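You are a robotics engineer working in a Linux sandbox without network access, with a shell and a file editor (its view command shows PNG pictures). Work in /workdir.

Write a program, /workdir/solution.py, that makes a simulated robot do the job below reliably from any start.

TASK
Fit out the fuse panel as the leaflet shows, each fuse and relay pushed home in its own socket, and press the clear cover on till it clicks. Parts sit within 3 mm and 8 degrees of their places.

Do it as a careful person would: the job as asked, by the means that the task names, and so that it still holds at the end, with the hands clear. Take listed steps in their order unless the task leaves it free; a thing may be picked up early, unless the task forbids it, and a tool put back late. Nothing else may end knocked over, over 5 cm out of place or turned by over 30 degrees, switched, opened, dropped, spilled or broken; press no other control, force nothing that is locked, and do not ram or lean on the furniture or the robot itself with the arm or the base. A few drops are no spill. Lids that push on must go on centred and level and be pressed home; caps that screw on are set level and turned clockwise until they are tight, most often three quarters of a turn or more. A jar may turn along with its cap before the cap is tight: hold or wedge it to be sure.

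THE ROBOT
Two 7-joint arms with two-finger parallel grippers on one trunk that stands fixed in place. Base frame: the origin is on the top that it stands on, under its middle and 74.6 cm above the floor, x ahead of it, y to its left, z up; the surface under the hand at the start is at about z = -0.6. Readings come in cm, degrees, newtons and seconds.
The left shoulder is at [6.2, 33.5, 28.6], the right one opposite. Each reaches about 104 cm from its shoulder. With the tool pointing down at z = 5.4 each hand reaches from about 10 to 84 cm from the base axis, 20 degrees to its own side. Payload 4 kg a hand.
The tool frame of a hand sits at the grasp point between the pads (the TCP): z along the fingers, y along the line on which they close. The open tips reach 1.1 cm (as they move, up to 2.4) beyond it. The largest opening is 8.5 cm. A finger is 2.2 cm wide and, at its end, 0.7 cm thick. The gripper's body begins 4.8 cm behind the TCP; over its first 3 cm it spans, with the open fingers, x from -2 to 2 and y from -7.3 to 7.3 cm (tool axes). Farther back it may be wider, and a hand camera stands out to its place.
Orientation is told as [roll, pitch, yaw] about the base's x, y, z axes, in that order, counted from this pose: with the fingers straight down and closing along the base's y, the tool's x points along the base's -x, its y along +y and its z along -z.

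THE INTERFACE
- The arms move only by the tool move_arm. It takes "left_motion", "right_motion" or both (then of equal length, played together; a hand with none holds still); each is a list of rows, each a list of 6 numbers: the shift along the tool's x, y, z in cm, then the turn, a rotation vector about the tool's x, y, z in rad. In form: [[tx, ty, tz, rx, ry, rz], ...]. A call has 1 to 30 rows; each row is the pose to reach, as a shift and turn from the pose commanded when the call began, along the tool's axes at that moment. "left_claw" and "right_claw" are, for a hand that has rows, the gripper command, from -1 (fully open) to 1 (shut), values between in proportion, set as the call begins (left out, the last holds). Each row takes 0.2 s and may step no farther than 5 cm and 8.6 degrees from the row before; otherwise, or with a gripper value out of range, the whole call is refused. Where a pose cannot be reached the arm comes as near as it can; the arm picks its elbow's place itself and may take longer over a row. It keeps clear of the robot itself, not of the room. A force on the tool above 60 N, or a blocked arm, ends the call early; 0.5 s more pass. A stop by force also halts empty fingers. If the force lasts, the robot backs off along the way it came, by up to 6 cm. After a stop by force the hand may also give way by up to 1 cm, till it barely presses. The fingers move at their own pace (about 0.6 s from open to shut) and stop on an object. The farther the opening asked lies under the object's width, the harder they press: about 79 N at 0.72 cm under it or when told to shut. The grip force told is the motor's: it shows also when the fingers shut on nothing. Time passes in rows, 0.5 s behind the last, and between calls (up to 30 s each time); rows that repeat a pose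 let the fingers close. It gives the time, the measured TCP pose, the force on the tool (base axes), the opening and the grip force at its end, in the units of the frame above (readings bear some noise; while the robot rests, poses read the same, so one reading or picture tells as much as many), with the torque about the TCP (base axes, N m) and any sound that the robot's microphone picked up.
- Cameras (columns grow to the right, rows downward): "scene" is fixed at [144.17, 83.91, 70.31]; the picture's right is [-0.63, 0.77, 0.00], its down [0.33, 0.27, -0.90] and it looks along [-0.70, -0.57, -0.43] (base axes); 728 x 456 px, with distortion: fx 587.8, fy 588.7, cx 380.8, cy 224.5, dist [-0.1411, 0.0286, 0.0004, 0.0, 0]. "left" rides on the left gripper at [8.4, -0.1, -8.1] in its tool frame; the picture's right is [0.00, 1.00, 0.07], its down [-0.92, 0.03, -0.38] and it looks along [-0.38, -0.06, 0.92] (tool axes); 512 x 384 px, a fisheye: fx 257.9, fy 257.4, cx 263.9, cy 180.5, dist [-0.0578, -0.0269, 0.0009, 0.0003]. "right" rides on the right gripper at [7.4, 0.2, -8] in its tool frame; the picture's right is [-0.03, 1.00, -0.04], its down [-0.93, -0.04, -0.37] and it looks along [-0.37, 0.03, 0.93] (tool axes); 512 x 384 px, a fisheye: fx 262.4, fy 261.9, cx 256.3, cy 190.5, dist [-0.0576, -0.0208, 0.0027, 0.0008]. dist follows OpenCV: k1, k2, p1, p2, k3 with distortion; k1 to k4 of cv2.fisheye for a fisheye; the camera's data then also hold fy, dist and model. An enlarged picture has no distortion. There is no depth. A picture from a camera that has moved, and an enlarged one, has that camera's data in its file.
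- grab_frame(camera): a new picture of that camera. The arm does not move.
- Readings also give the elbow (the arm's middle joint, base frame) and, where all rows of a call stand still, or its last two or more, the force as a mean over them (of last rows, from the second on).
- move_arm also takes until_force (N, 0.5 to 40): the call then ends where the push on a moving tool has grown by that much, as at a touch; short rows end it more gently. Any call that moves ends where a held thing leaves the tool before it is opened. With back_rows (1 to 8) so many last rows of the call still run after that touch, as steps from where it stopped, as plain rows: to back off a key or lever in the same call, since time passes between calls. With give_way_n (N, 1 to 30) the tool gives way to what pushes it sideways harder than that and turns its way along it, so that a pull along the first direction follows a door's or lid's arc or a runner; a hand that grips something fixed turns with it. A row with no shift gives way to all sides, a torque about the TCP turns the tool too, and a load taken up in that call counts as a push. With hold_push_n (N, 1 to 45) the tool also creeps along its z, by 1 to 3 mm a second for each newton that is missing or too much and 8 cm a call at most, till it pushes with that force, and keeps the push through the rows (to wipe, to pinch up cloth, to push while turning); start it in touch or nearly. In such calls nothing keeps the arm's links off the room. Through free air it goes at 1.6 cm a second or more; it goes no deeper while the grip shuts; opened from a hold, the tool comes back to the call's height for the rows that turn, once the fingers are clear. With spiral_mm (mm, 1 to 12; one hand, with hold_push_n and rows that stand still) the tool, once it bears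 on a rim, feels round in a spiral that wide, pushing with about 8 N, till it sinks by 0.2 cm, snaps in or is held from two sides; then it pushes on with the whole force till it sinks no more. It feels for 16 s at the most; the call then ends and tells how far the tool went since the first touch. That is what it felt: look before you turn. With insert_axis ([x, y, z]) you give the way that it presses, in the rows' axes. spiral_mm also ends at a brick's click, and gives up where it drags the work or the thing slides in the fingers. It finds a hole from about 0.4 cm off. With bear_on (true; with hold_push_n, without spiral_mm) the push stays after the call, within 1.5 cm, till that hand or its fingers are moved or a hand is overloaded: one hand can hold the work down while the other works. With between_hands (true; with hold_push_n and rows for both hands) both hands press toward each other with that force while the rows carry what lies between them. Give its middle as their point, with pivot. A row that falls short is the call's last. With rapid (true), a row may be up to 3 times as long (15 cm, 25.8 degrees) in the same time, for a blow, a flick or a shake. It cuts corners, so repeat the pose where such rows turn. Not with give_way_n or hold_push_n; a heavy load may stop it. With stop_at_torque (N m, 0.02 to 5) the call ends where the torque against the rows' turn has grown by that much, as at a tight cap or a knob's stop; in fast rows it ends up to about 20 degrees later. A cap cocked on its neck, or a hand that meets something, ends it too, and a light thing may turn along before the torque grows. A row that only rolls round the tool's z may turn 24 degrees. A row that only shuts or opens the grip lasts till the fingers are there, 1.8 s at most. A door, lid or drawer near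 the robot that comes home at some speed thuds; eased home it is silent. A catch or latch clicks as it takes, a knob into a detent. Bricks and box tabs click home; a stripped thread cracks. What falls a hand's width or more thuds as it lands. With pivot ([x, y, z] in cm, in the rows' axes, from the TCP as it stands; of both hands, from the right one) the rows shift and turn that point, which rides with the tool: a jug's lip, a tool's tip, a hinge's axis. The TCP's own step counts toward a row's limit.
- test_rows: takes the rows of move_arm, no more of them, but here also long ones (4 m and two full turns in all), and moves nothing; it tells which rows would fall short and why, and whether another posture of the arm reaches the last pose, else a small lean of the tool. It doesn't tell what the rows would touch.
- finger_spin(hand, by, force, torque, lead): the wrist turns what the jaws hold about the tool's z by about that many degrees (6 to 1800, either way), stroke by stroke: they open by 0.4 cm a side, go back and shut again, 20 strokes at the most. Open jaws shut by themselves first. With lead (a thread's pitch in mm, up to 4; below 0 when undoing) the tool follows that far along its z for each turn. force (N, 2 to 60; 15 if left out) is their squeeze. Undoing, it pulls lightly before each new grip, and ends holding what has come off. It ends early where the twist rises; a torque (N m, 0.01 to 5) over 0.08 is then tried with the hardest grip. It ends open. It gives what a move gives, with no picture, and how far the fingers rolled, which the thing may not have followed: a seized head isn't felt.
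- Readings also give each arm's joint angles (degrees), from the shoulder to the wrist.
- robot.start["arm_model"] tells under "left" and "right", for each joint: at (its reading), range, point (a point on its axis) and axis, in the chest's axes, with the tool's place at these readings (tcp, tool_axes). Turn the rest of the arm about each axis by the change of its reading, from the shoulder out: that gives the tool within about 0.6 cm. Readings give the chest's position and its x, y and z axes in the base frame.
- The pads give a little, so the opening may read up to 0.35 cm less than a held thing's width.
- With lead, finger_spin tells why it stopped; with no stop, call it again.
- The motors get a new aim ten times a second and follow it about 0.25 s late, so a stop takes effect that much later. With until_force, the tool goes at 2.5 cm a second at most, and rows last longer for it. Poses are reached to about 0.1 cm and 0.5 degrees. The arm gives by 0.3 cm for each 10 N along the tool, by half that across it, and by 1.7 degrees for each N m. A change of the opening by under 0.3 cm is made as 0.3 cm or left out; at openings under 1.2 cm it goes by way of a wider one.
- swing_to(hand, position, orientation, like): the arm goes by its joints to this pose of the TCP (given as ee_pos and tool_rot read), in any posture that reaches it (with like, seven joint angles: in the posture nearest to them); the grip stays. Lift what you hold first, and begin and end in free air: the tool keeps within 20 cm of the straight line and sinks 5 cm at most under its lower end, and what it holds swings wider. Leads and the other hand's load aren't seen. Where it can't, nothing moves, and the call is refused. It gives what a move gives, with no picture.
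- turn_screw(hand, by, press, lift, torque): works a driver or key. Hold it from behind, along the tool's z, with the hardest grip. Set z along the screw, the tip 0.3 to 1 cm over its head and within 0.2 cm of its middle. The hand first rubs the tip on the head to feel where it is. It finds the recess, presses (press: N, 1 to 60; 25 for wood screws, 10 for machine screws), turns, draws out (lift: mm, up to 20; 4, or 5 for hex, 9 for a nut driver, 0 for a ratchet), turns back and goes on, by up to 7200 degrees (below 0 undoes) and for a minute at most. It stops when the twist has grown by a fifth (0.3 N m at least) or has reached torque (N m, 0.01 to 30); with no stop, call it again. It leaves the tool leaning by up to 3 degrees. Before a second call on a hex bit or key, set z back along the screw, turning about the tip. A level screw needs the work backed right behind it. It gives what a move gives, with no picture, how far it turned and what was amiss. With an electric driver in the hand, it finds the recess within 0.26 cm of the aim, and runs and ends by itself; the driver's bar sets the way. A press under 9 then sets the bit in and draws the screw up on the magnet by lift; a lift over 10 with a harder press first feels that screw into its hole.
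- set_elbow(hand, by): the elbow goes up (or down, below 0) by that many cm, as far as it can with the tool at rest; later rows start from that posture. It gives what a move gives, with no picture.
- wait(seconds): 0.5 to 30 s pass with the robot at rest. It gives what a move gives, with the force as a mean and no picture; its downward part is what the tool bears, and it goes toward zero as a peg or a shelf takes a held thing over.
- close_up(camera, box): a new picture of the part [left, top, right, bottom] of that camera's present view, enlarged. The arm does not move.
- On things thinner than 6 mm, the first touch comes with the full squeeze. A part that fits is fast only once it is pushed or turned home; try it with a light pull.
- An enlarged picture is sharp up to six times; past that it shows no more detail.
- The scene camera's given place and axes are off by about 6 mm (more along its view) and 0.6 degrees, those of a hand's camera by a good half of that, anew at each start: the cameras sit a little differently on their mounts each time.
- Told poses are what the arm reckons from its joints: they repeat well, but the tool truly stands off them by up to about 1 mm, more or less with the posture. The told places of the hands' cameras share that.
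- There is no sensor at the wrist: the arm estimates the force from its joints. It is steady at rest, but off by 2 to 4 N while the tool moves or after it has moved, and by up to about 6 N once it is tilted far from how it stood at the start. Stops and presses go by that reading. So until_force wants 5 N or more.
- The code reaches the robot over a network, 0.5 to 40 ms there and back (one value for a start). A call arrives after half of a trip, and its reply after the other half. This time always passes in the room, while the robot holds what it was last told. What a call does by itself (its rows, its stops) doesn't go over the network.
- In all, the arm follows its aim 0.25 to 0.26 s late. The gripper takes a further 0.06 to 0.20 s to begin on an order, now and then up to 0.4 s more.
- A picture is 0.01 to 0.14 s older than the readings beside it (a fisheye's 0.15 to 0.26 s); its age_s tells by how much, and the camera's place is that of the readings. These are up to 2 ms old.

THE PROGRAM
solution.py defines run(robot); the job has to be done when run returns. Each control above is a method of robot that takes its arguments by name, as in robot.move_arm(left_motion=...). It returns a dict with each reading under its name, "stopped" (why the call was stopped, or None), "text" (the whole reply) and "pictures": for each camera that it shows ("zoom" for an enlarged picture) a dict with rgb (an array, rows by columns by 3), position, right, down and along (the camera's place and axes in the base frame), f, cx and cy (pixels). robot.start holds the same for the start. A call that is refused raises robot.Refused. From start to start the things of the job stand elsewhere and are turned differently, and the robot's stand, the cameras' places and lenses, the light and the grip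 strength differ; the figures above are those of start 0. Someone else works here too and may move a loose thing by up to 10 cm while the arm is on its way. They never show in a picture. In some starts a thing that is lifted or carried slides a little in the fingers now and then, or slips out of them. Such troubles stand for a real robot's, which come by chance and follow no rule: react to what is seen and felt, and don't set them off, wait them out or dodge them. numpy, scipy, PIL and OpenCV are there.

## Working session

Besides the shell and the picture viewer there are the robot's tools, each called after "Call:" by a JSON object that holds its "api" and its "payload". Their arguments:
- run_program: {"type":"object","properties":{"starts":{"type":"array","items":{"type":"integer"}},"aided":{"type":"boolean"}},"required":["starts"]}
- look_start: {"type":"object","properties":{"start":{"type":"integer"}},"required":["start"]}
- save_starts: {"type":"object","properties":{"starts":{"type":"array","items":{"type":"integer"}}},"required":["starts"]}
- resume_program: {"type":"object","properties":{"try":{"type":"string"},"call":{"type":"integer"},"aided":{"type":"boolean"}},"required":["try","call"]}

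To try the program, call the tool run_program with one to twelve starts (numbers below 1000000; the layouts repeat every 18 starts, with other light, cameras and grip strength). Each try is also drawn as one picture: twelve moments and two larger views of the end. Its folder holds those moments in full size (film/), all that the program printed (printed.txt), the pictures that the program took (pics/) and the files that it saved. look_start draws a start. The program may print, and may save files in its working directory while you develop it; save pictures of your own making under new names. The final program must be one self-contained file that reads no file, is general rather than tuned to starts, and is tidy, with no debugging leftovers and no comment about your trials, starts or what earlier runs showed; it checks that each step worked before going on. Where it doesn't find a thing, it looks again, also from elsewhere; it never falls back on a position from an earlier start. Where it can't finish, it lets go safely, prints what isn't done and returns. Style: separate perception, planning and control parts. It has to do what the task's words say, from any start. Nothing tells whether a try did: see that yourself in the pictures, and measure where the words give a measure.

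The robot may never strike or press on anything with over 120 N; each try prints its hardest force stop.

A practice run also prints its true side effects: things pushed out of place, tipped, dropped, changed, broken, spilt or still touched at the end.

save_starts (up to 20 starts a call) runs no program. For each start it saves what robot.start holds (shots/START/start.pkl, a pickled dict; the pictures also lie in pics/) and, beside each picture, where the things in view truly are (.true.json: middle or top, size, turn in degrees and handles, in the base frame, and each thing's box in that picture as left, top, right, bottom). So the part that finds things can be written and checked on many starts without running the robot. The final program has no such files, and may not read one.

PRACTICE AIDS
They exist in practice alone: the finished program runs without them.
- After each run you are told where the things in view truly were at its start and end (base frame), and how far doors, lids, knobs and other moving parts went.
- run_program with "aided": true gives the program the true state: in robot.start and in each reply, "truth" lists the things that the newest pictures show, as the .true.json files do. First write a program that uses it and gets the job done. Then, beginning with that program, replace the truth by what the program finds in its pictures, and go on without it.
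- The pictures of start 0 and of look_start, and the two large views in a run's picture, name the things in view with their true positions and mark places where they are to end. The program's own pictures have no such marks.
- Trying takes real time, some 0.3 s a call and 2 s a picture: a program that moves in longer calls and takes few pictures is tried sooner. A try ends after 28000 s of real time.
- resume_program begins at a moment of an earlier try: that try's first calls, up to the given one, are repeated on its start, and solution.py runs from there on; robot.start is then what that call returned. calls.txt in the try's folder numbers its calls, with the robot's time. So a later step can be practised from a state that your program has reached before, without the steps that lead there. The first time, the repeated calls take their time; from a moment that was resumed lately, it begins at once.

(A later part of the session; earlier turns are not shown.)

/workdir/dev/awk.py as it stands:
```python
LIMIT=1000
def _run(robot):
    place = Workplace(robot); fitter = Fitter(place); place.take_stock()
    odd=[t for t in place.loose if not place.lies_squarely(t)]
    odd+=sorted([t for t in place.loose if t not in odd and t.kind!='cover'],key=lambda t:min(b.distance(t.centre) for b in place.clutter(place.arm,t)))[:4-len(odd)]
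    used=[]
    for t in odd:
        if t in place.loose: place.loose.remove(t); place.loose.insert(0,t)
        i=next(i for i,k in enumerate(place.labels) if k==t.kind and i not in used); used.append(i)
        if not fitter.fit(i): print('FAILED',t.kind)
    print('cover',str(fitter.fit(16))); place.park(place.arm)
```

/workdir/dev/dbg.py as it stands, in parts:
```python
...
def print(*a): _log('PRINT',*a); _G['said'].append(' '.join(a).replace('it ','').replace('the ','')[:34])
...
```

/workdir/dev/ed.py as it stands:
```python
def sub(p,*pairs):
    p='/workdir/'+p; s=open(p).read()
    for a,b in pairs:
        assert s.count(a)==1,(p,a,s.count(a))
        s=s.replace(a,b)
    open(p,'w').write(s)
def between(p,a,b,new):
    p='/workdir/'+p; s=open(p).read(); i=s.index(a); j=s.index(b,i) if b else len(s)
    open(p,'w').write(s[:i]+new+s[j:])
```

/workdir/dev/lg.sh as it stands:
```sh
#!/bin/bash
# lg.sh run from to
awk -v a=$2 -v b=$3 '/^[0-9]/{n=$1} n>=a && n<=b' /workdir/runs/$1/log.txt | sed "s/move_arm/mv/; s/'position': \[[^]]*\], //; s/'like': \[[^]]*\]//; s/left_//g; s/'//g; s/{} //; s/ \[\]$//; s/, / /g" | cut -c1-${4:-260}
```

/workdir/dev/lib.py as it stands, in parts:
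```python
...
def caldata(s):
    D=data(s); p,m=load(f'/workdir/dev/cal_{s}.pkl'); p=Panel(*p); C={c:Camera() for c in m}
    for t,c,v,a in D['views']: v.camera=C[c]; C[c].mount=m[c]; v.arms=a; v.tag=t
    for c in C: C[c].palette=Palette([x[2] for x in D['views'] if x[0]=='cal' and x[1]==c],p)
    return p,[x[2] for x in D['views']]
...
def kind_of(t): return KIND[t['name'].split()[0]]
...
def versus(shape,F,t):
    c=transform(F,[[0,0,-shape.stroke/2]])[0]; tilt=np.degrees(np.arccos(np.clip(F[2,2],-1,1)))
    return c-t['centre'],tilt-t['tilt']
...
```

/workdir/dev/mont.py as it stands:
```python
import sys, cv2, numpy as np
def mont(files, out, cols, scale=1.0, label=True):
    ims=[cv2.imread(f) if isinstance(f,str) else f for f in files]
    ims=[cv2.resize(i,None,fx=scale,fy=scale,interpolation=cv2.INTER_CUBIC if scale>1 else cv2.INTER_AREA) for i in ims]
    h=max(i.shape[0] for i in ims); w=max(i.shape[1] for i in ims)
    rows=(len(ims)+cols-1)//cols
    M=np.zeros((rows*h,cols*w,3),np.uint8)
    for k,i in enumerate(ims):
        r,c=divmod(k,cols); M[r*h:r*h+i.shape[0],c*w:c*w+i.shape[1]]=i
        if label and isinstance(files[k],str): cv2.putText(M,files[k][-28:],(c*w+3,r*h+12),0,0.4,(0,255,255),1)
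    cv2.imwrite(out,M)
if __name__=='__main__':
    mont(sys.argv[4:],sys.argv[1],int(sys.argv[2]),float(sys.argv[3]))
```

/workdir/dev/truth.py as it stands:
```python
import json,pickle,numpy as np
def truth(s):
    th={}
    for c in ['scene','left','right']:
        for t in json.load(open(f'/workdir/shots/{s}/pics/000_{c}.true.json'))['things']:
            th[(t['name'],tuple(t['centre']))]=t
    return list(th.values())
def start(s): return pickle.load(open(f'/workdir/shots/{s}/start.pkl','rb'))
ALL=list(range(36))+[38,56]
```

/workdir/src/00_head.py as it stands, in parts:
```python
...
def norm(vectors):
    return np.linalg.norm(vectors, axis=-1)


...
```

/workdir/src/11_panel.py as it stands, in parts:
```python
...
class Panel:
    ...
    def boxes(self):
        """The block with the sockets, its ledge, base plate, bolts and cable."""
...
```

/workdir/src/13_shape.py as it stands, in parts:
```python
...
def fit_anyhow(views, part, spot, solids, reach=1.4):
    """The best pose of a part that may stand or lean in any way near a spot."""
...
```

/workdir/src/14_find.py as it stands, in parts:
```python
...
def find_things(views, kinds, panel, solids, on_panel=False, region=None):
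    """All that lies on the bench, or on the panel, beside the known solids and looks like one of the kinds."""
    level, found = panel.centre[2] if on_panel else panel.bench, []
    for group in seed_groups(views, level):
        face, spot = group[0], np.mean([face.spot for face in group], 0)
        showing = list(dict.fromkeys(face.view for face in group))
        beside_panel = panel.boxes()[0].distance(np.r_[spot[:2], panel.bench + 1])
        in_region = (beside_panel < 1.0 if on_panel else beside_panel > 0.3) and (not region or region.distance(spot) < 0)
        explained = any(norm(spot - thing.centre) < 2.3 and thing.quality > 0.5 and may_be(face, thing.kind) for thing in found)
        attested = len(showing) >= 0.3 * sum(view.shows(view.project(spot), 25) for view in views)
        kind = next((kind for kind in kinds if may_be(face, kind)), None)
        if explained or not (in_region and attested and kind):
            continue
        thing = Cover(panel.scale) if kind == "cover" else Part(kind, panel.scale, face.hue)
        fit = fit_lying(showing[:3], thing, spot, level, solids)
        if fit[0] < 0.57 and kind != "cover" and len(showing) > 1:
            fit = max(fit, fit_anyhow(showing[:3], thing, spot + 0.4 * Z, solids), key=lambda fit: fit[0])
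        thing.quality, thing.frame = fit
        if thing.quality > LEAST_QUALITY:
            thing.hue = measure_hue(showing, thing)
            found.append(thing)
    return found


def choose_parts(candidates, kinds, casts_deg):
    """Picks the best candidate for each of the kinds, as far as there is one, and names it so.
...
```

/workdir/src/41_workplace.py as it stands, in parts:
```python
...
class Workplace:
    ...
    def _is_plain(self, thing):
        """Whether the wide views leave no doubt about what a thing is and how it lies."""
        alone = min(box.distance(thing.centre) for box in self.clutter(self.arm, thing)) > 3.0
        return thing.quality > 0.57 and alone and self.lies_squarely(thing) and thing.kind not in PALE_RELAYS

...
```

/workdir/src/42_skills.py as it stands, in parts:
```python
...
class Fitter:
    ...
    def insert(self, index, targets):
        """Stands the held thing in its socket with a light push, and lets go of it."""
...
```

```bash
cd /workdir/dev && cat > t24.py <<'E'
from lib import *
L=[l+' A' for l in '50 20 30 60 40 20 30 40 20 50 30 60'.split()]+'pump fan horn fan cover'.split()
for s in map(int,sys.argv[1:]):
    p,V=caldata(s); W=[v for v in V if v.tag=='wide']; T=truth(s); t0=time.time()
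    C=find_things(W,L,p,p.boxes()); P=choose_parts(C,L,range(-15,16,5)); o=[]; t1=time.time()
    for q in P:
        if q.kind=='cover': continue
        t=min(T,key=lambda t:norm(q.centre-t['centre'])); d,dt=versus(q,q.frame,t)
        if norm(d)>.3 or abs(dt)>5 or (q.kind!=kind_of(t) and {q.kind,kind_of(t)}!={'pump','horn'}): o.append(f'{q.kind}/{kind_of(t)} q{q.quality:.2f} d{norm(d):.2f} t{dt:.0f}')
    print(s,len(C),len(P),o,np.sort([q.quality for q in P])[:4].round(2),'false',[round(float(c.quality),2) for c in C if min(norm(c.centre-q.centre) for q in P)>2],f'{t1-t0:.0f}s',flush=True)
E
export OMP_NUM_THREADS=1 OPENBLAS_NUM_THREADS=1; (python t24.py 18 1 20 3 4 5 6 > /tmp/a.txt 2>&1 &  python t24.py 7 8 27 10 15 16 > /tmp/b.txt 2>&1; wait); cat /tmp/a.txt /tmp/b.txt
```

```text
18 24 17 [] [0.64 0.65 0.66 0.68] false [0.4, 0.42, 0.48, 0.52, 0.48] 31s
1 23 17 [] [0.59 0.62 0.66 0.67] false [0.43, 0.4, 0.46, 0.44, 0.45, 0.41] 34s
20 22 17 [] [0.62 0.62 0.63 0.63] false [0.46, 0.51, 0.39, 0.39, 0.44] 20s
3 22 17 [] [0.61 0.63 0.64 0.66] false [0.48, 0.43, 0.44, 0.51, 0.4] 19s
4 22 17 [] [0.58 0.62 0.66 0.67] false [0.41, 0.44, 0.48, 0.42] 45s
5 21 17 [] [0.59 0.63 0.64 0.66] false [0.39, 0.4, 0.39, 0.42] 27s
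6 24 17 [] [0.57 0.58 0.58 0.6 ] false [0.4, 0.45, 0.43, 0.48, 0.44] 31s
7 23 17 [] [0.59 0.64 0.66 0.67] false [0.41, 0.43, 0.49, 0.44, 0.39] 26s
8 26 17 [] [0.59 0.64 0.65 0.66] false [0.38, 0.44, 0.38, 0.56, 0.4, 0.48, 0.38, 0.46, 0.41] 36s
27 24 17 ['horn/horn q0.60 d0.57 t0', '50 A/50 A q0.57 d0.29 t-9'] [0.57 0.6  0.62 0.64] false [0.41, 0.43, 0.46, 0.4, 0.47, 0.41] 25s
10 24 17 ['fan/fan q0.70 d0.30 t-1', '20 A/20 A q0.58 d0.96 t-16', 'horn/pump q0.56 d1.46 t-26'] [0.56 0.56 0.58 0.59] false [0.38, 0.44, 0.45, 0.45, 0.49, 0.43, 0.44] 36s
15 25 17 [] [0.58 0.64 0.64 0.7 ] false [0.42, 0.48, 0.39, 0.47, 0.5, 0.46, 0.4, 0.43] 29s
16 20 17 [] [0.64 0.64 0.66 0.68] false [0.41, 0.42, 0.39] 15s
```

```bash
cd /workdir && python - <<'E'
import sys; sys.path.insert(0,'/workdir/dev')
from ed import *
sub('src/41_workplace.py',('thing.quality > 0.57 and alone','thing.quality > 0.6 and alone'))
sub('src/14_find.py',('''            fit = max(fit, fit_anyhow(showing[:3], thing, spot + 0.4 * Z, solids), key=lambda fit: fit[0])
''','''            leaning_fit = fit_anyhow(showing[:3], thing, spot + 0.4 * Z, solids)
            fit = leaning_fit if leaning_fit[0] > fit[0] + 0.04 else fit
'''))
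E
dev/build.sh rec.py dbg.py awk.py
```

```text
2173 solution.py
```

Call:
{"api": "run_program", "payload": {"starts": [0,1,20,3,5,8,9,10,14,15,16,17], "aided": true}}

```text
start 0: the program ran to its end; ended at 629 s after 354 calls; force stops 0; side effects: none; picture: runs/015_start0/film.png
truly, at the start (base frame, cm): fifty amp blade fuse middle [41.0, -7.1, 0.4], turned 175.0 degrees; twenty amp blade fuse middle [46.9, -16.7, -0.2], turned 38.0 degrees; thirty amp blade fuse middle [34.1, -12.1, -0.2], turned 167.0 degrees; sixty amp blade fuse middle [38.8, 23.2, -0.2], turned 137.0 degrees; forty amp blade fuse middle [58.9, 12.5, -0.2], turned 127.0 degrees; twenty amp blade fuse middle [16.0, 8.4, -0.2], turned -143.0 degrees; thirty amp blade fuse middle [17.1, -1.4, -0.2], turned -173.0 degrees; forty amp blade fuse middle [40.5, -16.8, -0.2], turned 6.0 degrees; twenty amp blade fuse middle [20.2, -9.7, -0.2], turned 76.0 degrees; fifty amp blade fuse middle [25.8, -20.5, -0.2], turned -54.0 degrees; thirty amp blade fuse middle [11.6, 0.5, -0.2], turned -28.0 degrees; sixty amp blade fuse middle [39.6, 15.6, -0.2], turned -105.0 degrees; pump relay middle [57.7, -17.6, 0.5], turned 36.0 degrees; fan relay middle [80.4, -24.5, 0.5], turned -41.0 degrees; horn relay middle [52.0, -10.2, 1.1], turned -96.0 degrees; fan relay middle [65.9, -19.9, 0.5], turned 150.0 degrees
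truly, at the end (base frame, cm): fifty amp blade fuse middle [61.3, 2.1, 3.1], turned 175.0 degrees; twenty amp blade fuse middle [46.9, -16.7, -0.2], turned 38.0 degrees; thirty amp blade fuse middle [34.1, -12.1, -0.2], turned 167.0 degrees; sixty amp blade fuse middle [38.8, 23.2, -0.2], turned 137.0 degrees; forty amp blade fuse middle [58.9, 12.5, -0.2], turned 127.0 degrees; twenty amp blade fuse middle [16.0, 8.4, -0.2], turned -143.0 degrees; thirty amp blade fuse middle [17.1, -1.4, -0.2], turned -173.0 degrees; forty amp blade fuse middle [40.5, -16.8, -0.2], turned 6.0 degrees; twenty amp blade fuse middle [20.2, -9.7, -0.2], turned 76.0 degrees; fifty amp blade fuse middle [52.3, -1.3, 3.1], turned 175.0 degrees; thirty amp blade fuse middle [11.6, 0.5, -0.2], turned -28.0 degrees; sixty amp blade fuse middle [39.6, 15.6, -0.2], turned -105.0 degrees; pump relay middle [57.7, -17.6, 0.5], turned 36.0 degrees; fan relay middle [80.4, -24.5, 0.5], turned -41.0 degrees; horn relay middle [51.1, -5.8, 3.3], turned 175.0 degrees; fan relay middle [55.5, -6.2, 3.3], turned 175.0 degrees
sim 628 cpu 76 refused 0 cover: fingers did not close on it x12; cover False x1

start 1: the program ran to its end; ended at 779 s after 426 calls; force stops 0; side effects: none; picture: runs/015_start1/film.png
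truly, at the start (base frame, cm): fifty amp blade fuse middle [64.5, 60.5, -0.3], turned 138.0 degrees; twenty amp blade fuse middle [66.1, 27.7, -0.1], turned -66.0 degrees; thirty amp blade fuse middle [62.1, 15.0, -0.3], turned -80.0 degrees; sixty amp blade fuse middle [57.2, 46.8, -0.3], turned -12.0 degrees; forty amp blade fuse middle [51.3, 45.4, -0.3], turned 50.0 degrees; twenty amp blade fuse middle [72.2, 61.0, -0.3], turned 42.0 degrees; thirty amp blade fuse middle [37.8, 35.7, -0.3], turned 47.0 degrees; forty amp blade fuse middle [84.1, 54.0, -0.3], turned -2.0 degrees; twenty amp blade fuse middle [43.1, 21.7, 0.4], turned -139.0 degrees; fifty amp blade fuse middle [62.2, 54.4, -0.3], turned 17.0 degrees; thirty amp blade fuse middle [51.5, 12.0, -0.3], turned -85.0 degrees; sixty amp blade fuse middle [46.2, 42.5, -0.3], turned -5.0 degrees; pump relay middle [20.2, 3.6, 0.4], turned -141.0 degrees; fan relay middle [31.3, 30.9, 0.4], turned -33.0 degrees; horn relay middle [12.1, 23.1, 0.4], turned -148.0 degrees; fan relay middle [19.4, 24.2, 0.4], turned -95.0 degrees
truly, at the end (base frame, cm): fifty amp blade fuse middle [64.5, 60.5, -0.3], turned 138.0 degrees; twenty amp blade fuse middle [52.3, 21.9, 2.9], turned -140.0 degrees; thirty amp blade fuse middle [62.1, 15.0, -0.3], turned -80.0 degrees; sixty amp blade fuse middle [57.2, 46.8, -0.3], turned -12.0 degrees; forty amp blade fuse middle [51.3, 45.4, -0.3], turned 50.0 degrees; twenty amp blade fuse middle [72.2, 61.0, -0.3], turned 42.0 degrees; thirty amp blade fuse middle [37.8, 35.7, -0.3], turned 47.0 degrees; forty amp blade fuse middle [84.1, 54.0, -0.3], turned -2.0 degrees; twenty amp blade fuse middle [60.8, 29.1, 2.9], turned -140.0 degrees; fifty amp blade fuse middle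 [62.2, 54.4, -0.3], turned 17.0 degrees; thirty amp blade fuse middle [51.5, 12.0, -0.3], turned -85.0 degrees; sixty amp blade fuse middle [46.2, 42.5, -0.3], turned -5.0 degrees; pump relay middle [20.2, 3.6, 0.4], turned -141.0 degrees; fan relay middle [48.4, 29.7, 3.1], turned 40.0 degrees; horn relay middle [51.7, 32.4, 3.1], turned 40.0 degrees; fan relay middle [19.4, 24.2, 0.4], turned -95.0 degrees
sim 778 cpu 121 refused 0 horn: is no longer where was seen x1; cover: fingers did not close on it x12; cover False x1

start 20: the program ran to its end; ended at 782 s after 392 calls; force stops 0; side effects: none; picture: runs/015_start20/film.png
truly, at the start (base frame, cm): fifty amp blade fuse middle [70.4, 62.8, -0.5], turned 111.0 degrees; twenty amp blade fuse middle [94.8, 48.0, -0.5], turned 109.0 degrees; thirty amp blade fuse middle [49.3, 43.2, -0.5], turned -37.0 degrees; sixty amp blade fuse middle [72.7, 19.2, -0.5], turned 128.0 degrees; forty amp blade fuse middle [60.6, 46.5, -0.5], turned 85.0 degrees; twenty amp blade fuse middle [86.6, 27.0, -0.5], turned -10.0 degrees; thirty amp blade fuse middle [89.6, 36.0, -0.5], turned -54.0 degrees; forty amp blade fuse middle [81.3, 62.9, -0.5], turned -171.0 degrees; twenty amp blade fuse middle [71.6, 55.9, -0.5], turned 52.0 degrees; fifty amp blade fuse middle [76.5, 33.8, 0.2], turned 38.0 degrees; thirty amp blade fuse middle [90.6, 55.7, -0.5], turned 34.0 degrees; sixty amp blade fuse middle [97.9, 32.4, -0.5], turned -160.0 degrees; pump relay middle [43.0, 25.6, 0.3], turned 166.0 degrees; fan relay middle [20.6, 29.9, 0.3], turned -139.0 degrees; horn relay middle [67.6, 22.9, 0.4], turned -87.0 degrees; fan relay middle [29.2, 12.4, 0.3], turned -147.0 degrees
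truly, at the end (base frame, cm): fifty amp blade fuse middle [70.4, 62.8, -0.5], turned 111.0 degrees; twenty amp blade fuse middle [94.8, 48.0, -0.5], turned 109.0 degrees; thirty amp blade fuse middle [49.3, 43.2, -0.5], turned -37.0 degrees; sixty amp blade fuse middle [72.7, 19.2, -0.5], turned 128.0 degrees; forty amp blade fuse middle [68.8, 30.8, 2.8], turned -142.0 degrees; twenty amp blade fuse middle [86.6, 27.0, -0.5], turned -10.0 degrees; thirty amp blade fuse middle [89.6, 36.0, -0.5], turned -54.0 degrees; forty amp blade fuse middle [81.3, 62.9, -0.5], turned -171.0 degrees; twenty amp blade fuse middle [71.6, 55.9, -0.5], turned 52.0 degrees; fifty amp blade fuse middle [59.6, 23.6, 2.8], turned -142.0 degrees; thirty amp blade fuse middle [90.6, 55.7, -0.5], turned 34.0 degrees; sixty amp blade fuse middle [97.9, 32.4, -0.5], turned -160.0 degrees; pump relay middle [54.5, 30.9, 3.1], turned -142.0 degrees; fan relay middle [20.6, 29.9, 0.3], turned -139.0 degrees; horn relay middle [61.6, 36.5, 3.1], turned -142.0 degrees; fan relay middle [29.2, 12.4, 0.3], turned -147.0 degrees
sim 782 cpu 94 refused 3 50 A: fingers did not close on it x1; 50 A: is no longer where was seen x1; horn: fingers did not close on it x2; pump: cannot be brought there as i x4; cover True x1

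start 3: the program ran to its end; ended at 607 s after 332 calls; force stops 1, the hardest at 60 N; side effects: none; picture: runs/015_start3/film.png
truly, at the start (base frame, cm): fifty amp blade fuse middle [11.1, -16.2, -0.4], turned -134.0 degrees; twenty amp blade fuse middle [30.1, -11.4, -0.4], turned 104.0 degrees; thirty amp blade fuse middle [34.6, -7.2, 0.2], turned -143.0 degrees; sixty amp blade fuse middle [16.7, 15.6, -0.4], turned 128.0 degrees; forty amp blade fuse middle [39.9, 14.8, -0.4], turned 17.0 degrees; twenty amp blade fuse middle [33.4, 27.3, -0.4], turned -112.0 degrees; thirty amp blade fuse middle [9.7, -9.4, -0.4], turned -59.0 degrees; forty amp blade fuse middle [33.4, 14.0, -0.4], turned -94.0 degrees; twenty amp blade fuse middle [8.1, 10.3, -0.4], turned 130.0 degrees; fifty amp blade fuse middle [14.9, -10.0, -0.4], turned 100.0 degrees; thirty amp blade fuse middle [21.1, -15.1, -0.4], turned 14.0 degrees; sixty amp blade fuse middle [45.0, -14.0, -0.4], turned -144.0 degrees; pump relay middle [65.0, 3.6, 0.3], turned 125.0 degrees; fan relay middle [73.4, -25.4, 0.3], turned 87.0 degrees; horn relay middle [80.3, 2.5, 0.3], turned 172.0 degrees; fan relay middle [73.6, -19.3, 0.3], turned 168.0 degrees
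truly, at the end (base frame, cm): fifty amp blade fuse middle [11.1, -16.2, -0.4], turned -134.0 degrees; twenty amp blade fuse middle [30.1, -11.4, -0.4], turned 104.0 degrees; thirty amp blade fuse middle [47.9, 5.6, 2.9], turned -180.0 degrees; sixty amp blade fuse middle [16.7, 15.6, -0.4], turned 128.0 degrees; forty amp blade fuse middle [39.9, 14.8, -0.4], turned 17.0 degrees; twenty amp blade fuse middle [33.4, 27.3, -0.4], turned -112.0 degrees; thirty amp blade fuse middle [9.7, -9.4, -0.4], turned -59.0 degrees; forty amp blade fuse middle [33.4, 14.0, -0.4], turned -94.0 degrees; twenty amp blade fuse middle [8.1, 10.3, -0.4], turned 130.0 degrees; fifty amp blade fuse middle [53.7, 5.6, 2.9], turned -180.0 degrees; thirty amp blade fuse middle [21.1, -15.1, -0.4], turned 14.0 degrees; sixty amp blade fuse middle [45.0, 5.6, 2.9], turned -180.0 degrees; pump relay middle [65.0, 3.6, 0.3], turned 125.0 degrees; fan relay middle [73.4, -25.4, 0.3], turned 87.0 degrees; horn relay middle [80.3, 2.5, 0.3], turned 172.0 degrees; fan relay middle [73.6, -19.3, 0.3], turned 168.0 degrees
sim 607 cpu 817 refused 3 fan: fingers cannot get at it x12; FAILED fan x1; cover: fingers did not close on it x12; cover False x1

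start 5: the program ran to its end; ended at 1003 s after 530 calls; force stops 0; side effects: none; picture: runs/015_start5/film.png
truly, at the start (base frame, cm): fifty amp blade fuse middle [26.7, -30.3, -0.2], turned 108.0 degrees; twenty amp blade fuse middle [16.6, -7.0, -0.2], turned -107.0 degrees; thirty amp blade fuse middle [22.3, -2.4, -0.2], turned -71.0 degrees; sixty amp blade fuse middle [42.3, -5.6, -0.2], turned -159.0 degrees; forty amp blade fuse middle [6.1, -18.3, -0.2], turned -75.0 degrees; twenty amp blade fuse middle [16.2, 10.0, -0.2], turned 23.0 degrees; thirty amp blade fuse middle [42.7, 6.5, -0.2], turned -169.0 degrees; forty amp blade fuse middle [38.9, 0.8, -0.2], turned -106.0 degrees; twenty amp blade fuse middle [9.5, -12.7, -0.2], turned -66.0 degrees; fifty amp blade fuse middle [11.9, 2.8, -0.2], turned -80.0 degrees; thirty amp blade fuse middle [30.5, 23.2, 0.3], turned 86.0 degrees; sixty amp blade fuse middle [32.5, -1.5, 0.4], turned -105.0 degrees; pump relay middle [43.4, 16.8, 0.5], turned 176.0 degrees; fan relay middle [24.3, 53.9, 0.5], turned -132.0 degrees; horn relay middle [13.7, 18.3, 0.5], turned 48.0 degrees; fan relay middle [61.6, 39.4, 0.5], turned -86.0 degrees
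truly, at the end (base frame, cm): fifty amp blade fuse middle [26.7, -30.3, -0.2], turned 108.0 degrees; twenty amp blade fuse middle [24.2, 15.5, 3.0], turned -94.0 degrees; thirty amp blade fuse middle [22.3, -2.4, -0.2], turned -71.0 degrees; sixty amp blade fuse middle [23.9, 9.8, 3.0], turned -94.0 degrees; forty amp blade fuse middle [6.1, -18.3, -0.2], turned -75.0 degrees; twenty amp blade fuse middle [16.2, 10.0, -0.2], turned 23.0 degrees; thirty amp blade fuse middle [42.7, 6.5, -0.2], turned -169.0 degrees; forty amp blade fuse middle [38.9, 0.8, -0.2], turned -106.0 degrees; twenty amp blade fuse middle [9.5, -12.7, -0.2], turned -66.0 degrees; fifty amp blade fuse middle [11.9, 2.8, -0.2], turned -80.0 degrees; thirty amp blade fuse middle [24.1, 12.7, 3.0], turned -94.0 degrees; sixty amp blade fuse middle [115.8, 6.0, -56.7], turned 114.0 degrees; pump relay middle [43.4, 16.8, 0.5], turned 176.0 degrees; fan relay middle [24.3, 53.9, 0.5], turned -132.0 degrees; horn relay middle [32.5, 8.5, 3.2], turned -94.0 degrees; fan relay middle [61.6, 39.4, 0.5], turned -86.0 degrees
sim 1003 cpu 132 refused 6 60 A: has slipped out of fingers x1; Not laid down: has slipped out of  x2; 60 A: fingers did not close on it x1; 20 A: a swing was refused: found n x1; cover: fingers did not close on it x11; TIMEOUT x1

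start 8: the program ran to its end; ended at 753 s after 379 calls; force stops 0; side effects: none; picture: runs/015_start8/film.png
truly, at the start (base frame, cm): fifty amp blade fuse middle [46.5, 22.1, 0.0], turned 108.0 degrees; twenty amp blade fuse middle [16.5, -13.1, 0.0], turned 3.0 degrees; thirty amp blade fuse middle [43.9, 15.4, 0.0], turned 26.0 degrees; sixty amp blade fuse middle [9.8, -2.0, 0.0], turned -43.0 degrees; forty amp blade fuse middle [20.8, 16.9, 0.0], turned 62.0 degrees; twenty amp blade fuse middle [27.8, -7.6, 0.0], turned 4.0 degrees; thirty amp blade fuse middle [35.5, 0.0, 0.4], turned -175.0 degrees; forty amp blade fuse middle [51.0, 14.2, 0.0], turned -39.0 degrees; twenty amp blade fuse middle [56.1, 20.8, 0.0], turned 67.0 degrees; fifty amp blade fuse middle [31.4, -13.6, 0.0], turned -67.0 degrees; thirty amp blade fuse middle [10.3, 5.6, 0.0], turned -104.0 degrees; sixty amp blade fuse middle [33.1, 20.4, 0.0], turned 130.0 degrees; pump relay middle [39.7, -9.1, 0.7], turned 41.0 degrees; fan relay middle [59.4, -6.6, 0.7], turned 22.0 degrees; horn relay middle [72.2, -14.3, 0.7], turned -144.0 degrees; fan relay middle [62.6, 7.8, 0.7], turned -110.0 degrees
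truly, at the end (base frame, cm): fifty amp blade fuse middle [46.5, 22.1, 0.0], turned 108.0 degrees; twenty amp blade fuse middle [16.5, -13.1, 0.0], turned 3.0 degrees; thirty amp blade fuse middle [54.3, 5.5, 3.1], turned -175.0 degrees; sixty amp blade fuse middle [9.8, -2.0, 0.0], turned -43.0 degrees; forty amp blade fuse middle [20.8, 16.9, 0.0], turned 62.0 degrees; twenty amp blade fuse middle [51.2, 9.3, 3.2], turned -175.0 degrees; thirty amp blade fuse middle [48.5, 9.1, 3.2], turned -175.0 degrees; forty amp blade fuse middle [42.9, 8.6, 3.1], turned 5.0 degrees; twenty amp blade fuse middle [56.1, 20.8, 0.0], turned 67.0 degrees; fifty amp blade fuse middle [31.4, -13.6, 0.0], turned -67.0 degrees; thirty amp blade fuse middle [10.3, 5.6, 0.0], turned -104.0 degrees; sixty amp blade fuse middle [33.1, 20.4, 0.0], turned 130.0 degrees; pump relay middle [39.7, -9.1, 0.7], turned 41.0 degrees; fan relay middle [59.4, -6.6, 0.7], turned 22.0 degrees; horn relay middle [72.2, -14.3, 0.7], turned -144.0 degrees; fan relay middle [62.6, 7.8, 0.7], turned -110.0 degrees
sim 753 cpu 80 refused 6 cover: fingers did not close on it x12; cover False x1

start 9: the program ran to its end; ended at 837 s after 431 calls; force stops 0; side effects: none; picture: runs/015_start9/film.png
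truly, at the start (base frame, cm): fifty amp blade fuse middle [10.4, -14.4, -0.2], turned 139.0 degrees; twenty amp blade fuse middle [35.5, 13.5, 0.8], turned 1.0 degrees; thirty amp blade fuse middle [13.2, -20.4, -0.2], turned -2.0 degrees; sixty amp blade fuse middle [38.2, -7.8, -0.2], turned 9.0 degrees; forty amp blade fuse middle [30.0, -22.2, -0.2], turned 55.0 degrees; twenty amp blade fuse middle [10.6, 0.6, -0.2], turned 143.0 degrees; thirty amp blade fuse middle [40.9, 27.3, -0.2], turned -100.0 degrees; forty amp blade fuse middle [42.8, 12.8, -0.2], turned 97.0 degrees; twenty amp blade fuse middle [15.9, 27.2, -0.2], turned -118.0 degrees; fifty amp blade fuse middle [33.6, 4.3, 0.0], turned -50.0 degrees; thirty amp blade fuse middle [19.8, 4.9, -0.2], turned -92.0 degrees; sixty amp blade fuse middle [11.4, 11.5, -0.2], turned -42.0 degrees; pump relay middle [41.1, 3.3, 0.5], turned -47.0 degrees; fan relay middle [57.3, 43.0, 0.5], turned 95.0 degrees; horn relay middle [31.0, 30.3, 0.9], turned 86.0 degrees; fan relay middle [48.8, 44.5, 0.5], turned 104.0 degrees
truly, at the end (base frame, cm): fifty amp blade fuse middle [10.4, -14.4, -0.2], turned 139.0 degrees; twenty amp blade fuse middle [23.4, 22.4, 3.7], turned -97.0 degrees; thirty amp blade fuse middle [13.2, -20.4, -0.2], turned -2.0 degrees; sixty amp blade fuse middle [38.2, -7.8, -0.2], turned 9.0 degrees; forty amp blade fuse middle [30.0, -22.2, -0.2], turned 55.0 degrees; twenty amp blade fuse middle [10.6, 0.6, -0.2], turned 143.0 degrees; thirty amp blade fuse middle [40.9, 27.3, -0.2], turned -100.0 degrees; forty amp blade fuse middle [42.8, 12.8, -0.2], turned 97.0 degrees; twenty amp blade fuse middle [15.9, 27.2, -0.2], turned -118.0 degrees; fifty amp blade fuse middle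 [23.7, 25.3, 3.7], turned -97.0 degrees; thirty amp blade fuse middle [23.1, 20.2, 4.0], turned -97.0 degrees; sixty amp blade fuse middle [11.4, 11.5, -0.2], turned -42.0 degrees; pump relay middle [41.1, 3.3, 0.5], turned -47.0 degrees; fan relay middle [57.3, 43.0, 0.5], turned 95.0 degrees; horn relay middle [31.3, 14.9, 3.3], turned -97.0 degrees; fan relay middle [48.8, 44.5, 0.5], turned 104.0 degrees
sim 837 cpu 116 refused 1 50 A: its socket is out of reach x10; FAILED 50 A x1; 20 A: its socket is out of reach x11; FAILED 20 A x1; 30 A: fingers did not close on it x1; 30 A: is no longer where was seen x1; 30 A: lies a little differently x1; 30 A: its socket is out of reach x6; FAILED 30 A x1; cover: fingers did not close on it x12; cover False x1

start 10: the program ran to its end; ended at 1018 s after 499 calls; force stops 0; side effects: none; picture: runs/015_start10/film.png
truly, at the start (base frame, cm): fifty amp blade fuse middle [62.7, 64.2, -0.5], turned -85.0 degrees; twenty amp blade fuse middle [81.4, 53.4, -0.5], turned 50.0 degrees; thirty amp blade fuse middle [58.8, 16.6, -0.5], turned 157.0 degrees; sixty amp blade fuse middle [55.7, 47.3, -0.5], turned -93.0 degrees; forty amp blade fuse middle [79.9, 62.1, -0.5], turned 36.0 degrees; twenty amp blade fuse middle [67.9, 40.7, -0.5], turned 46.0 degrees; thirty amp blade fuse middle [91.9, 27.0, -0.5], turned -170.0 degrees; forty amp blade fuse middle [88.5, 33.1, -0.5], turned -74.0 degrees; twenty amp blade fuse middle [83.4, 27.0, -0.5], turned -175.0 degrees; fifty amp blade fuse middle [59.4, 52.2, -0.5], turned -22.0 degrees; thirty amp blade fuse middle [70.1, 21.1, -0.5], turned 123.0 degrees; sixty amp blade fuse middle [37.1, 36.5, -0.5], turned -75.0 degrees; pump relay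 middle [14.7, 23.2, 0.2], turned 9.0 degrees; fan relay middle [42.8, 39.9, 0.2], turned 148.0 degrees; horn relay middle [64.6, 13.6, 0.2], turned 47.0 degrees; fan relay middle [50.9, 21.1, 1.0], turned -142.0 degrees
truly, at the end (base frame, cm): fifty amp blade fuse middle [54.3, 24.1, 2.8], turned -138.0 degrees; twenty amp blade fuse middle [65.1, 33.8, 2.8], turned 42.0 degrees; thirty amp blade fuse middle [51.5, 27.2, 2.8], turned -138.0 degrees; sixty amp blade fuse middle [55.7, 47.3, -0.5], turned -93.0 degrees; forty amp blade fuse middle [79.9, 62.1, -0.5], turned 36.0 degrees; twenty amp blade fuse middle [56.5, 26.0, 2.8], turned -138.0 degrees; thirty amp blade fuse middle [58.6, 27.9, 2.8], turned 42.0 degrees; forty amp blade fuse middle [62.9, 31.8, 2.8], turned -138.0 degrees; twenty amp blade fuse middle [83.4, 27.0, -0.5], turned -175.0 degrees; fifty amp blade fuse middle [58.0, 33.0, 2.8], turned -138.0 degrees; thirty amp blade fuse middle [60.1, 34.9, 2.8], turned -138.0 degrees; sixty amp blade fuse middle [37.1, 36.5, -0.5], turned -75.0 degrees; pump relay middle [14.7, 23.2, 0.2], turned 9.0 degrees; fan relay middle [42.8, 39.9, 0.2], turned 148.0 degrees; horn relay middle [64.6, 13.6, 0.2], turned 47.0 degrees; fan relay middle [50.9, 21.1, 1.0], turned -142.0 degrees
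sim 1018 cpu 141 refused 6 20 A: fingers did not close on it x1; 20 A: is no longer where was seen x1; 40 A: fingers did not close on it x1; TIMEOUT x1

start 14: the program ran to its end; ended at 714 s after 405 calls; force stops 0; side effects: none; picture: runs/015_start14/film.png
truly, at the start (base frame, cm): fifty amp blade fuse middle [14.5, -2.6, 0.3], turned 152.0 degrees; twenty amp blade fuse middle [51.3, 13.7, 0.3], turned 9.0 degrees; thirty amp blade fuse middle [18.6, 15.1, 0.3], turned -41.0 degrees; sixty amp blade fuse middle [39.1, 1.0, 0.3], turned -93.0 degrees; forty amp blade fuse middle [29.2, -15.4, 0.3], turned -11.0 degrees; twenty amp blade fuse middle [40.7, -4.5, 0.9], turned 175.0 degrees; thirty amp blade fuse middle [41.9, 16.8, 0.3], turned 79.0 degrees; forty amp blade fuse middle [28.9, -10.3, 0.3], turned -108.0 degrees; twenty amp blade fuse middle [38.1, 5.7, 0.3], turned -3.0 degrees; fifty amp blade fuse middle [14.2, 6.5, 0.3], turned 117.0 degrees; thirty amp blade fuse middle [39.6, 10.9, 0.3], turned 73.0 degrees; sixty amp blade fuse middle [21.0, 0.6, 0.3], turned 83.0 degrees; pump relay middle [38.3, -12.0, 1.0], turned -10.0 degrees; fan relay middle [70.5, -8.2, 1.0], turned 163.0 degrees; horn relay middle [86.9, -29.0, 1.0], turned -95.0 degrees; fan relay middle [80.0, -23.5, 1.0], turned -164.0 degrees
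truly, at the end (base frame, cm): fifty amp blade fuse middle [14.5, -2.6, 0.3], turned 152.0 degrees; twenty amp blade fuse middle [51.3, 13.7, 0.3], turned 9.0 degrees; thirty amp blade fuse middle [18.6, 15.1, 0.3], turned -41.0 degrees; sixty amp blade fuse middle [45.7, -0.1, 3.4], turned 175.0 degrees; forty amp blade fuse middle [29.2, -15.4, 0.3], turned -11.0 degrees; twenty amp blade fuse middle [57.2, 3.0, 3.4], turned 175.0 degrees; thirty amp blade fuse middle [41.9, 16.8, 0.3], turned 79.0 degrees; forty amp blade fuse middle [28.9, -10.3, 0.3], turned -108.0 degrees; twenty amp blade fuse middle [46.0, 3.9, 3.4], turned 175.0 degrees; fifty amp blade fuse middle [14.2, 6.5, 0.3], turned 117.0 degrees; thirty amp blade fuse middle [39.6, 10.9, 0.3], turned 73.0 degrees; sixty amp blade fuse middle [51.6, 3.4, 3.4], turned 175.0 degrees; pump relay middle [38.3, -12.0, 1.0], turned -10.0 degrees; fan relay middle [70.5, -8.2, 1.0], turned 163.0 degrees; horn relay middle [86.9, -29.0, 1.0], turned -95.0 degrees; fan relay middle [80.0, -23.5, 1.0], turned -164.0 degrees
sim 714 cpu 74 refused 3 cover: fingers did not close on it x12; cover False x1

start 15: the program ran to its end; ended at 766 s after 431 calls; force stops 0; side effects: none; picture: runs/015_start15/film.png
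truly, at the start (base frame, cm): fifty amp blade fuse middle [24.7, -17.4, -0.5], turned -161.0 degrees; twenty amp blade fuse middle [16.2, -16.5, -0.5], turned 121.0 degrees; thirty amp blade fuse middle [39.1, -16.0, -0.5], turned -3.0 degrees; sixty amp blade fuse middle [32.1, -14.0, -0.5], turned -80.0 degrees; forty amp blade fuse middle [47.5, 14.6, -0.5], turned 156.0 degrees; twenty amp blade fuse middle [54.9, 10.5, -0.5], turned 44.0 degrees; thirty amp blade fuse middle [38.8, -0.9, 0.3], turned -3.0 degrees; forty amp blade fuse middle [25.7, -10.8, -0.5], turned 100.0 degrees; twenty amp blade fuse middle [33.1, 5.4, 1.3], turned 175.0 degrees; fifty amp blade fuse middle [24.4, 13.5, -0.5], turned -170.0 degrees; thirty amp blade fuse middle [14.6, 2.7, -0.5], turned -131.0 degrees; sixty amp blade fuse middle [47.9, 21.4, -0.5], turned -139.0 degrees; pump relay middle [49.0, -16.6, 0.3], turned 104.0 degrees; fan relay middle [78.4, -31.2, 0.3], turned -92.0 degrees; horn relay middle [63.2, 12.9, 0.3], turned 112.0 degrees; fan relay middle [67.8, -7.3, 0.3], turned 145.0 degrees
truly, at the end (base frame, cm): fifty amp blade fuse middle [24.7, -17.4, -0.5], turned -161.0 degrees; twenty amp blade fuse middle [16.2, -16.5, -0.5], turned 121.0 degrees; thirty amp blade fuse middle [39.1, -16.0, -0.5], turned -3.0 degrees; sixty amp blade fuse middle [32.1, -14.0, -0.5], turned -80.0 degrees; forty amp blade fuse middle [47.5, 14.6, -0.5], turned 156.0 degrees; twenty amp blade fuse middle [54.9, 10.5, -0.5], turned 44.0 degrees; thirty amp blade fuse middle [52.6, 2.7, 2.9], turned -3.0 degrees; forty amp blade fuse middle [46.7, 3.0, 2.9], turned 177.0 degrees; twenty amp blade fuse middle [55.5, 2.5, 2.9], turned 177.0 degrees; fifty amp blade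 fuse middle [24.4, 13.5, -0.5], turned -170.0 degrees; thirty amp blade fuse middle [14.6, 2.7, -0.5], turned -131.0 degrees; sixty amp blade fuse middle [47.9, 21.4, -0.5], turned -139.0 degrees; pump relay middle [49.0, -16.6, 0.3], turned 104.0 degrees; fan relay middle [78.4, -31.2, 0.3], turned -92.0 degrees; horn relay middle [63.2, 12.9, 0.3], turned 112.0 degrees; fan relay middle [67.8, -7.3, 0.3], turned 145.0 degrees
sim 766 cpu 287 refused 2 STOCK 16 x1; 30 A: fingers did not close on it x1; fan: fingers cannot get at it x12; FAILED fan x1; cover: is nowhere to be seen x1; cover: fingers did not close on it x11; cover False x1

start 16: the program ran to its end; ended at 744 s after 400 calls; force stops 0; side effects: none; picture: runs/015_start16/film.png
truly, at the start (base frame, cm): fifty amp blade fuse middle [54.0, 8.5, 0.0], turned -80.0 degrees; twenty amp blade fuse middle [22.1, -9.9, 0.0], turned -100.0 degrees; thirty amp blade fuse middle [40.0, -6.2, 0.0], turned -169.0 degrees; sixty amp blade fuse middle [24.8, 16.8, 0.0], turned -123.0 degrees; forty amp blade fuse middle [29.6, -23.1, 0.0], turned 16.0 degrees; twenty amp blade fuse middle [33.6, -17.8, 0.0], turned -26.0 degrees; thirty amp blade fuse middle [50.7, -13.5, 0.6], turned 84.0 degrees; forty amp blade fuse middle [46.1, -19.5, 0.0], turned -100.0 degrees; twenty amp blade fuse middle [64.1, -18.9, 0.0], turned -176.0 degrees; fifty amp blade fuse middle [21.2, -21.1, 0.0], turned 104.0 degrees; thirty amp blade fuse middle [38.4, 15.1, 0.0], turned 30.0 degrees; sixty amp blade fuse middle [57.6, -22.1, 0.0], turned 151.0 degrees; pump relay middle [60.9, 4.8, 0.7], turned -65.0 degrees; fan relay middle [67.6, -5.1, 1.2], turned -6.0 degrees; horn relay middle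 [74.5, -2.0, 0.7], turned -67.0 degrees; fan relay middle [80.7, -6.4, 0.7], turned 124.0 degrees
truly, at the end (base frame, cm): fifty amp blade fuse middle [54.0, 8.5, 0.0], turned -80.0 degrees; twenty amp blade fuse middle [59.7, -1.6, 3.2], turned 174.0 degrees; thirty amp blade fuse middle [62.1, -5.9, 3.2], turned 174.0 degrees; sixty amp blade fuse middle [24.8, 16.8, 0.0], turned -123.0 degrees; forty amp blade fuse middle [29.6, -23.1, 0.0], turned 16.0 degrees; twenty amp blade fuse middle [33.6, -17.8, 0.0], turned -26.0 degrees; thirty amp blade fuse middle [57.0, -1.4, 3.2], turned -6.0 degrees; forty amp blade fuse middle [46.1, -19.5, 0.0], turned -100.0 degrees; twenty amp blade fuse middle [64.1, -18.9, 0.0], turned -176.0 degrees; fifty amp blade fuse middle [21.2, -21.1, 0.0], turned 104.0 degrees; thirty amp blade fuse middle [38.4, 15.1, 0.0], turned 30.0 degrees; sixty amp blade fuse middle [57.6, -22.1, 0.0], turned 151.0 degrees; pump relay middle [66.0, 6.3, 0.7], turned -64.0 degrees; fan relay middle [56.9, -9.8, 3.4], turned 174.0 degrees; horn relay middle [74.5, -2.0, 0.7], turned -67.0 degrees; fan relay middle [80.7, -6.4, 0.7], turned 124.0 degrees
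sim 744 cpu 72 refused 5 cover: fingers did not close on it x12; cover False x1

start 17: the program ran to its end; ended at 559 s after 271 calls; force stops 0; side effects: none; picture: runs/015_start17/film.png
truly, at the start (base frame, cm): fifty amp blade fuse middle [36.9, -9.3, -0.4], turned 56.0 degrees; twenty amp blade fuse middle [30.6, -11.2, -0.4], turned -52.0 degrees; thirty amp blade fuse middle [45.3, -9.5, -0.4], turned -174.0 degrees; sixty amp blade fuse middle [33.2, 19.5, -0.4], turned -100.0 degrees; forty amp blade fuse middle [33.7, -2.8, 0.1], turned -174.0 degrees; twenty amp blade fuse middle [50.4, -9.4, -0.4], turned -48.0 degrees; thirty amp blade fuse middle [23.9, -11.7, -0.4], turned -53.0 degrees; forty amp blade fuse middle [21.6, 19.4, -0.4], turned 180.0 degrees; twenty amp blade fuse middle [22.6, 24.9, -0.4], turned 169.0 degrees; fifty amp blade fuse middle [9.9, 1.4, -0.4], turned 89.0 degrees; thirty amp blade fuse middle [40.3, 22.7, -0.4], turned 50.0 degrees; sixty amp blade fuse middle [10.2, -7.5, -0.4], turned -89.0 degrees; pump relay middle [49.2, 16.6, 0.3], turned -54.0 degrees; fan relay middle [58.3, -10.7, 0.3], turned 84.0 degrees; horn relay middle [82.1, 1.5, 0.3], turned 7.0 degrees; fan relay middle [74.6, 4.5, 0.3], turned -111.0 degrees
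truly, at the end (base frame, cm): fifty amp blade fuse middle [36.9, -9.3, -0.4], turned 56.0 degrees; twenty amp blade fuse middle [30.6, -11.2, -0.4], turned -52.0 degrees; thirty amp blade fuse middle [46.3, 8.2, 2.8], turned -174.0 degrees; sixty amp blade fuse middle [33.2, 19.5, -0.4], turned -100.0 degrees; forty amp blade fuse middle [40.7, 7.6, 2.9], turned 6.0 degrees; twenty amp blade fuse middle [49.1, 8.5, 2.9], turned -174.0 degrees; thirty amp blade fuse middle [23.9, -11.7, -0.4], turned -53.0 degrees; forty amp blade fuse middle [21.6, 19.4, -0.4], turned 180.0 degrees; twenty amp blade fuse middle [22.6, 24.9, -0.4], turned 169.0 degrees; fifty amp blade fuse middle [9.9, 1.4, -0.4], turned 89.0 degrees; thirty amp blade fuse middle [40.3, 22.7, -0.4], turned 50.0 degrees; sixty amp blade fuse middle [10.2, -7.5, -0.4], turned -89.0 degrees; pump relay middle [49.2, 16.6, 0.3], turned -54.0 degrees; fan relay middle [58.3, -10.7, 0.3], turned 84.0 degrees; horn relay middle [43.6, -0.6, 3.1], turned 6.0 degrees; fan relay middle [74.6, 4.5, 0.3], turned -111.0 degrees
sim 559 cpu 88 refused 3 horn: does not stand in its socket x1; cover True x1
```

```bash
cd /workdir; cat > dev/notes.sh <<'E'
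#!/bin/bash
# notes.sh run [from to]
awk -v a=${2:-0} -v b=${3:-99999} '/^[0-9]/{n=$1} /^##/ && n>=a && n<=b {print n,$0}' /workdir/runs/$1/log.txt | sed 's/## //; s/  */ /g; s/\[ /[/g; s/ \]/]/g' | cut -c1-${4:-125}
E
chmod +x dev/notes.sh; for s in 0 8; do n=$(dev/notes.sh 015_start$s | grep -m1 "plan cover" | cut -d' ' -f1); dev/lg.sh 015_start$s $((n+2)) $((n+10)) 150 | grep -v swing; done; for s in 17 20; do dev/notes.sh 015_start$s | grep cover; done; grep -h -A3 "look cover" runs/015_start{17,20}/log.txt | grep "claw" | sed 's/.*op //' | cut -c1-12
```

```text
204 t=432.1 mv left {claw: -0.67} -> [79.44 7.11 11.07] [0.0 24.8 -171.8] F[-1.5 -0.3 -0.9] op 7.11 0.0 q[25 61 2 47 15 52 -40]
## look cover q0.77 dtip[ 0.01 -0.02 -0.  ] rot[ 0.  -0.1 -0.3] 
207 t=433.3 mv left -> [80.83 7.3 7.85] [0.0 24.8 -172.3] F[-1.7 -1.8 -0.5] op 7.11 0.1 q[24 65 2 45 15 50 -39]
208 t=435.2 mv left {until_force: 10} -> [82.39 7.46 5.06] [0.0 24.9 -172.2] F[-3.8 -1.4 2.4] op 7.14 1.2 q[24 69 2 40 14 50 -38]
## PRINT cover: the fingers did not close on it
209 t=436.9 mv left -> [82.35 7.44 13.62] [0.1 24.8 -172.3] F[-2.7 0.1 -1.0] op 7.11 0.0 q[23 65 1 34 13 60 -35]
223 t=500.9 mv left {claw: 0.39} -> [73.93 26.5 12.31] [0.1 0.0 119.3] F[0.7 -1.0 1.0] op 2.6 0.1 q[5 62 -1 37 1 81 55]
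## look cover q0.64 dtip[0.02 0.09 0.  ] rot[-0.   0.1  0.3] 
226 t=502.2 mv left -> [73.92 26.58 8.75] [0.1 -0.1 119.3] F[-0.5 1.6 0.0] op 2.6 0.0 q[5 64 -1 40 1 76 55]
227 t=504.1 mv left {until_force: 10} -> [74.0 26.58 5.62] [0.0 0.0 119.3] F[-0.9 0.2 4.4] op 2.6 0.1 q[5 66 -1 42 1 72 55]
## PRINT cover: the fingers did not close on it
228 t=505.7 mv left -> [73.91 26.58 14.26] [0.1 0.0 119.3] F[0.6 0.3 0.3] op 2.6 0.2 q[5 62 -1 35 1 84 55]
85 stock 17 [45.28 3.82 2.43] 185.98 0.938 -0.77 50 20 30 60 40 20 30 40 20 50 30 60 pump fan horn fan cover
240 plan cover [72.7 19.2 3.7] left insert x tilt 0 skew 0 cost 3
242 look cover q0.68 dtip[0. -0.42 -0.] rot[-0. 0.1 0.3] 
248 hand cover q0.86 dtip[0. -0.25 0.08] rot[-0.8 -0.1 -0.] 
252 hand cover q0.81 dtip[0.03 0.39 -0.48] rot[-0.9 -0.1 0.4] 
257 push 16 cover 9 [0.06 -0.19 -0.46] 0.56 
264 push 16 cover 44 [0.06 0. -0.6] 0.56 heard: snap
266 PRINT cover True
85 stock 17 [62.49 31.59 2.42] 38.14 0.975 -0.91 50 20 30 60 40 20 30 40 20 50 30 60 pump fan horn fan cover
361 plan cover [44.9 8.7 3.7] left insert x tilt 0 skew 0 cost 4
363 look cover q0.61 dtip[-0.01 -0.29 -0.] rot[-0.1 -0. 0.1] 
369 hand cover q0.95 dtip[0.03 0.26 -0.09] rot[0.6 -0.1 -0.1] 
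373 hand cover q0.99 dtip[-0.01 0.04 0.03] rot[0.1 -0.1 -0.] 
377 push 16 cover 9 [-0.01 0.05 -0.73] 0.59 
384 push 16 cover 44 [0.01 -0.03 -0.71] 0.59 heard: snap
386 PRINT cover True
1.32 91.1 q[
1.34 28.8 q[
```

```bash
cd /workdir && n=$(dev/notes.sh 015_start5 | grep -m1 "slipped" | cut -d' ' -f1); dev/lg.sh 015_start5 $((n-9)) $((n)) 210; grep -h "hardest" runs/015_start3/log.txt | head -1 | cut -c1-30
```

```text
194 t=401.2 swing_to left -> [36.34 -19.51 9.76] [0.2 55.0 179.9] F[1.0 0.6 1.8] op 4.12 0.0 q[83 54 -2 90 -107 -60 42]
195 t=402.7 mv left {claw: 0.04} -> [36.34 -19.55 5.79] [0.0 54.9 179.9] F[1.1 0.7 3.3] op 4.12 0.0 q[84 59 -2 89 -105 -59 38]
## look 60 A q0.76 dtip[0.   0.   0.13] rot[-0.4 -0.   0. ] vs sixty d[-0.07  0.08 -0.17] tilt 90/90
197 t=403.7 mv left -> [39.08 -19.55 3.74] [-0.2 54.9 179.5] F[0.4 -0.7 1.9] op 4.12 0.2 q[82 62 1 88 -103 -55 37]
198 t=405.6 mv left {until_force: 10} -> [41.97 -19.57 1.81] [-0.1 54.9 179.5] F[-0.9 -0.1 2.2] op 4.12 0.0 q[80 64 2 86 -101 -53 37]
199 t=406.7 mv left {claw: 1.0} -> [41.96 -19.58 1.81] [-0.1 54.9 179.5] F[-0.9 -0.2 2.3] op 2.75 87.6 q[80 64 2 86 -101 -53 37]
200 t=408.7 mv left -> [41.91 -19.53 10.8] [-0.1 54.9 179.5] F[0.7 0.1 1.3] op 2.75 88.0 q[78 54 -1 88 -105 -57 46]
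## hand 60 A q0.95 dtip[ 0.02  0.   -0.09] rot[-0.3 -0.   0.1] vs sixty d[-0.07  0.04 -0.03] tilt 90/90
202 t=411.3 swing_to left -> [48.83 -29.45 25.13] [23.4 58.5 172.3] F[1.1 2.1 2.6] op 2.75 87.4 q[70 41 5 90 -76 -26 41]
REFUSED swing_to it found no way there; nothing moved {hand: left orientation: [10.3 24.2 111.0] }
203 t=413.2 swing_to left -> [38.09 -33.88 20.61] [16.8 49.2 143.1] F[2.2 2.2 1.6] op 0.0 47.6 q[70 40 5 93 -54 -5 33] [heard: thud stopped (left hand): the held thing left the tool; the commanded pose is now t
## PRINT 60 A: it has slipped out of the fingers
## PRINT Not laid down: it has slipped out of the fingers
## PRINT Not laid down: it has slipped out of the fingers
176 t=392.1 move_arm left {'ho
```

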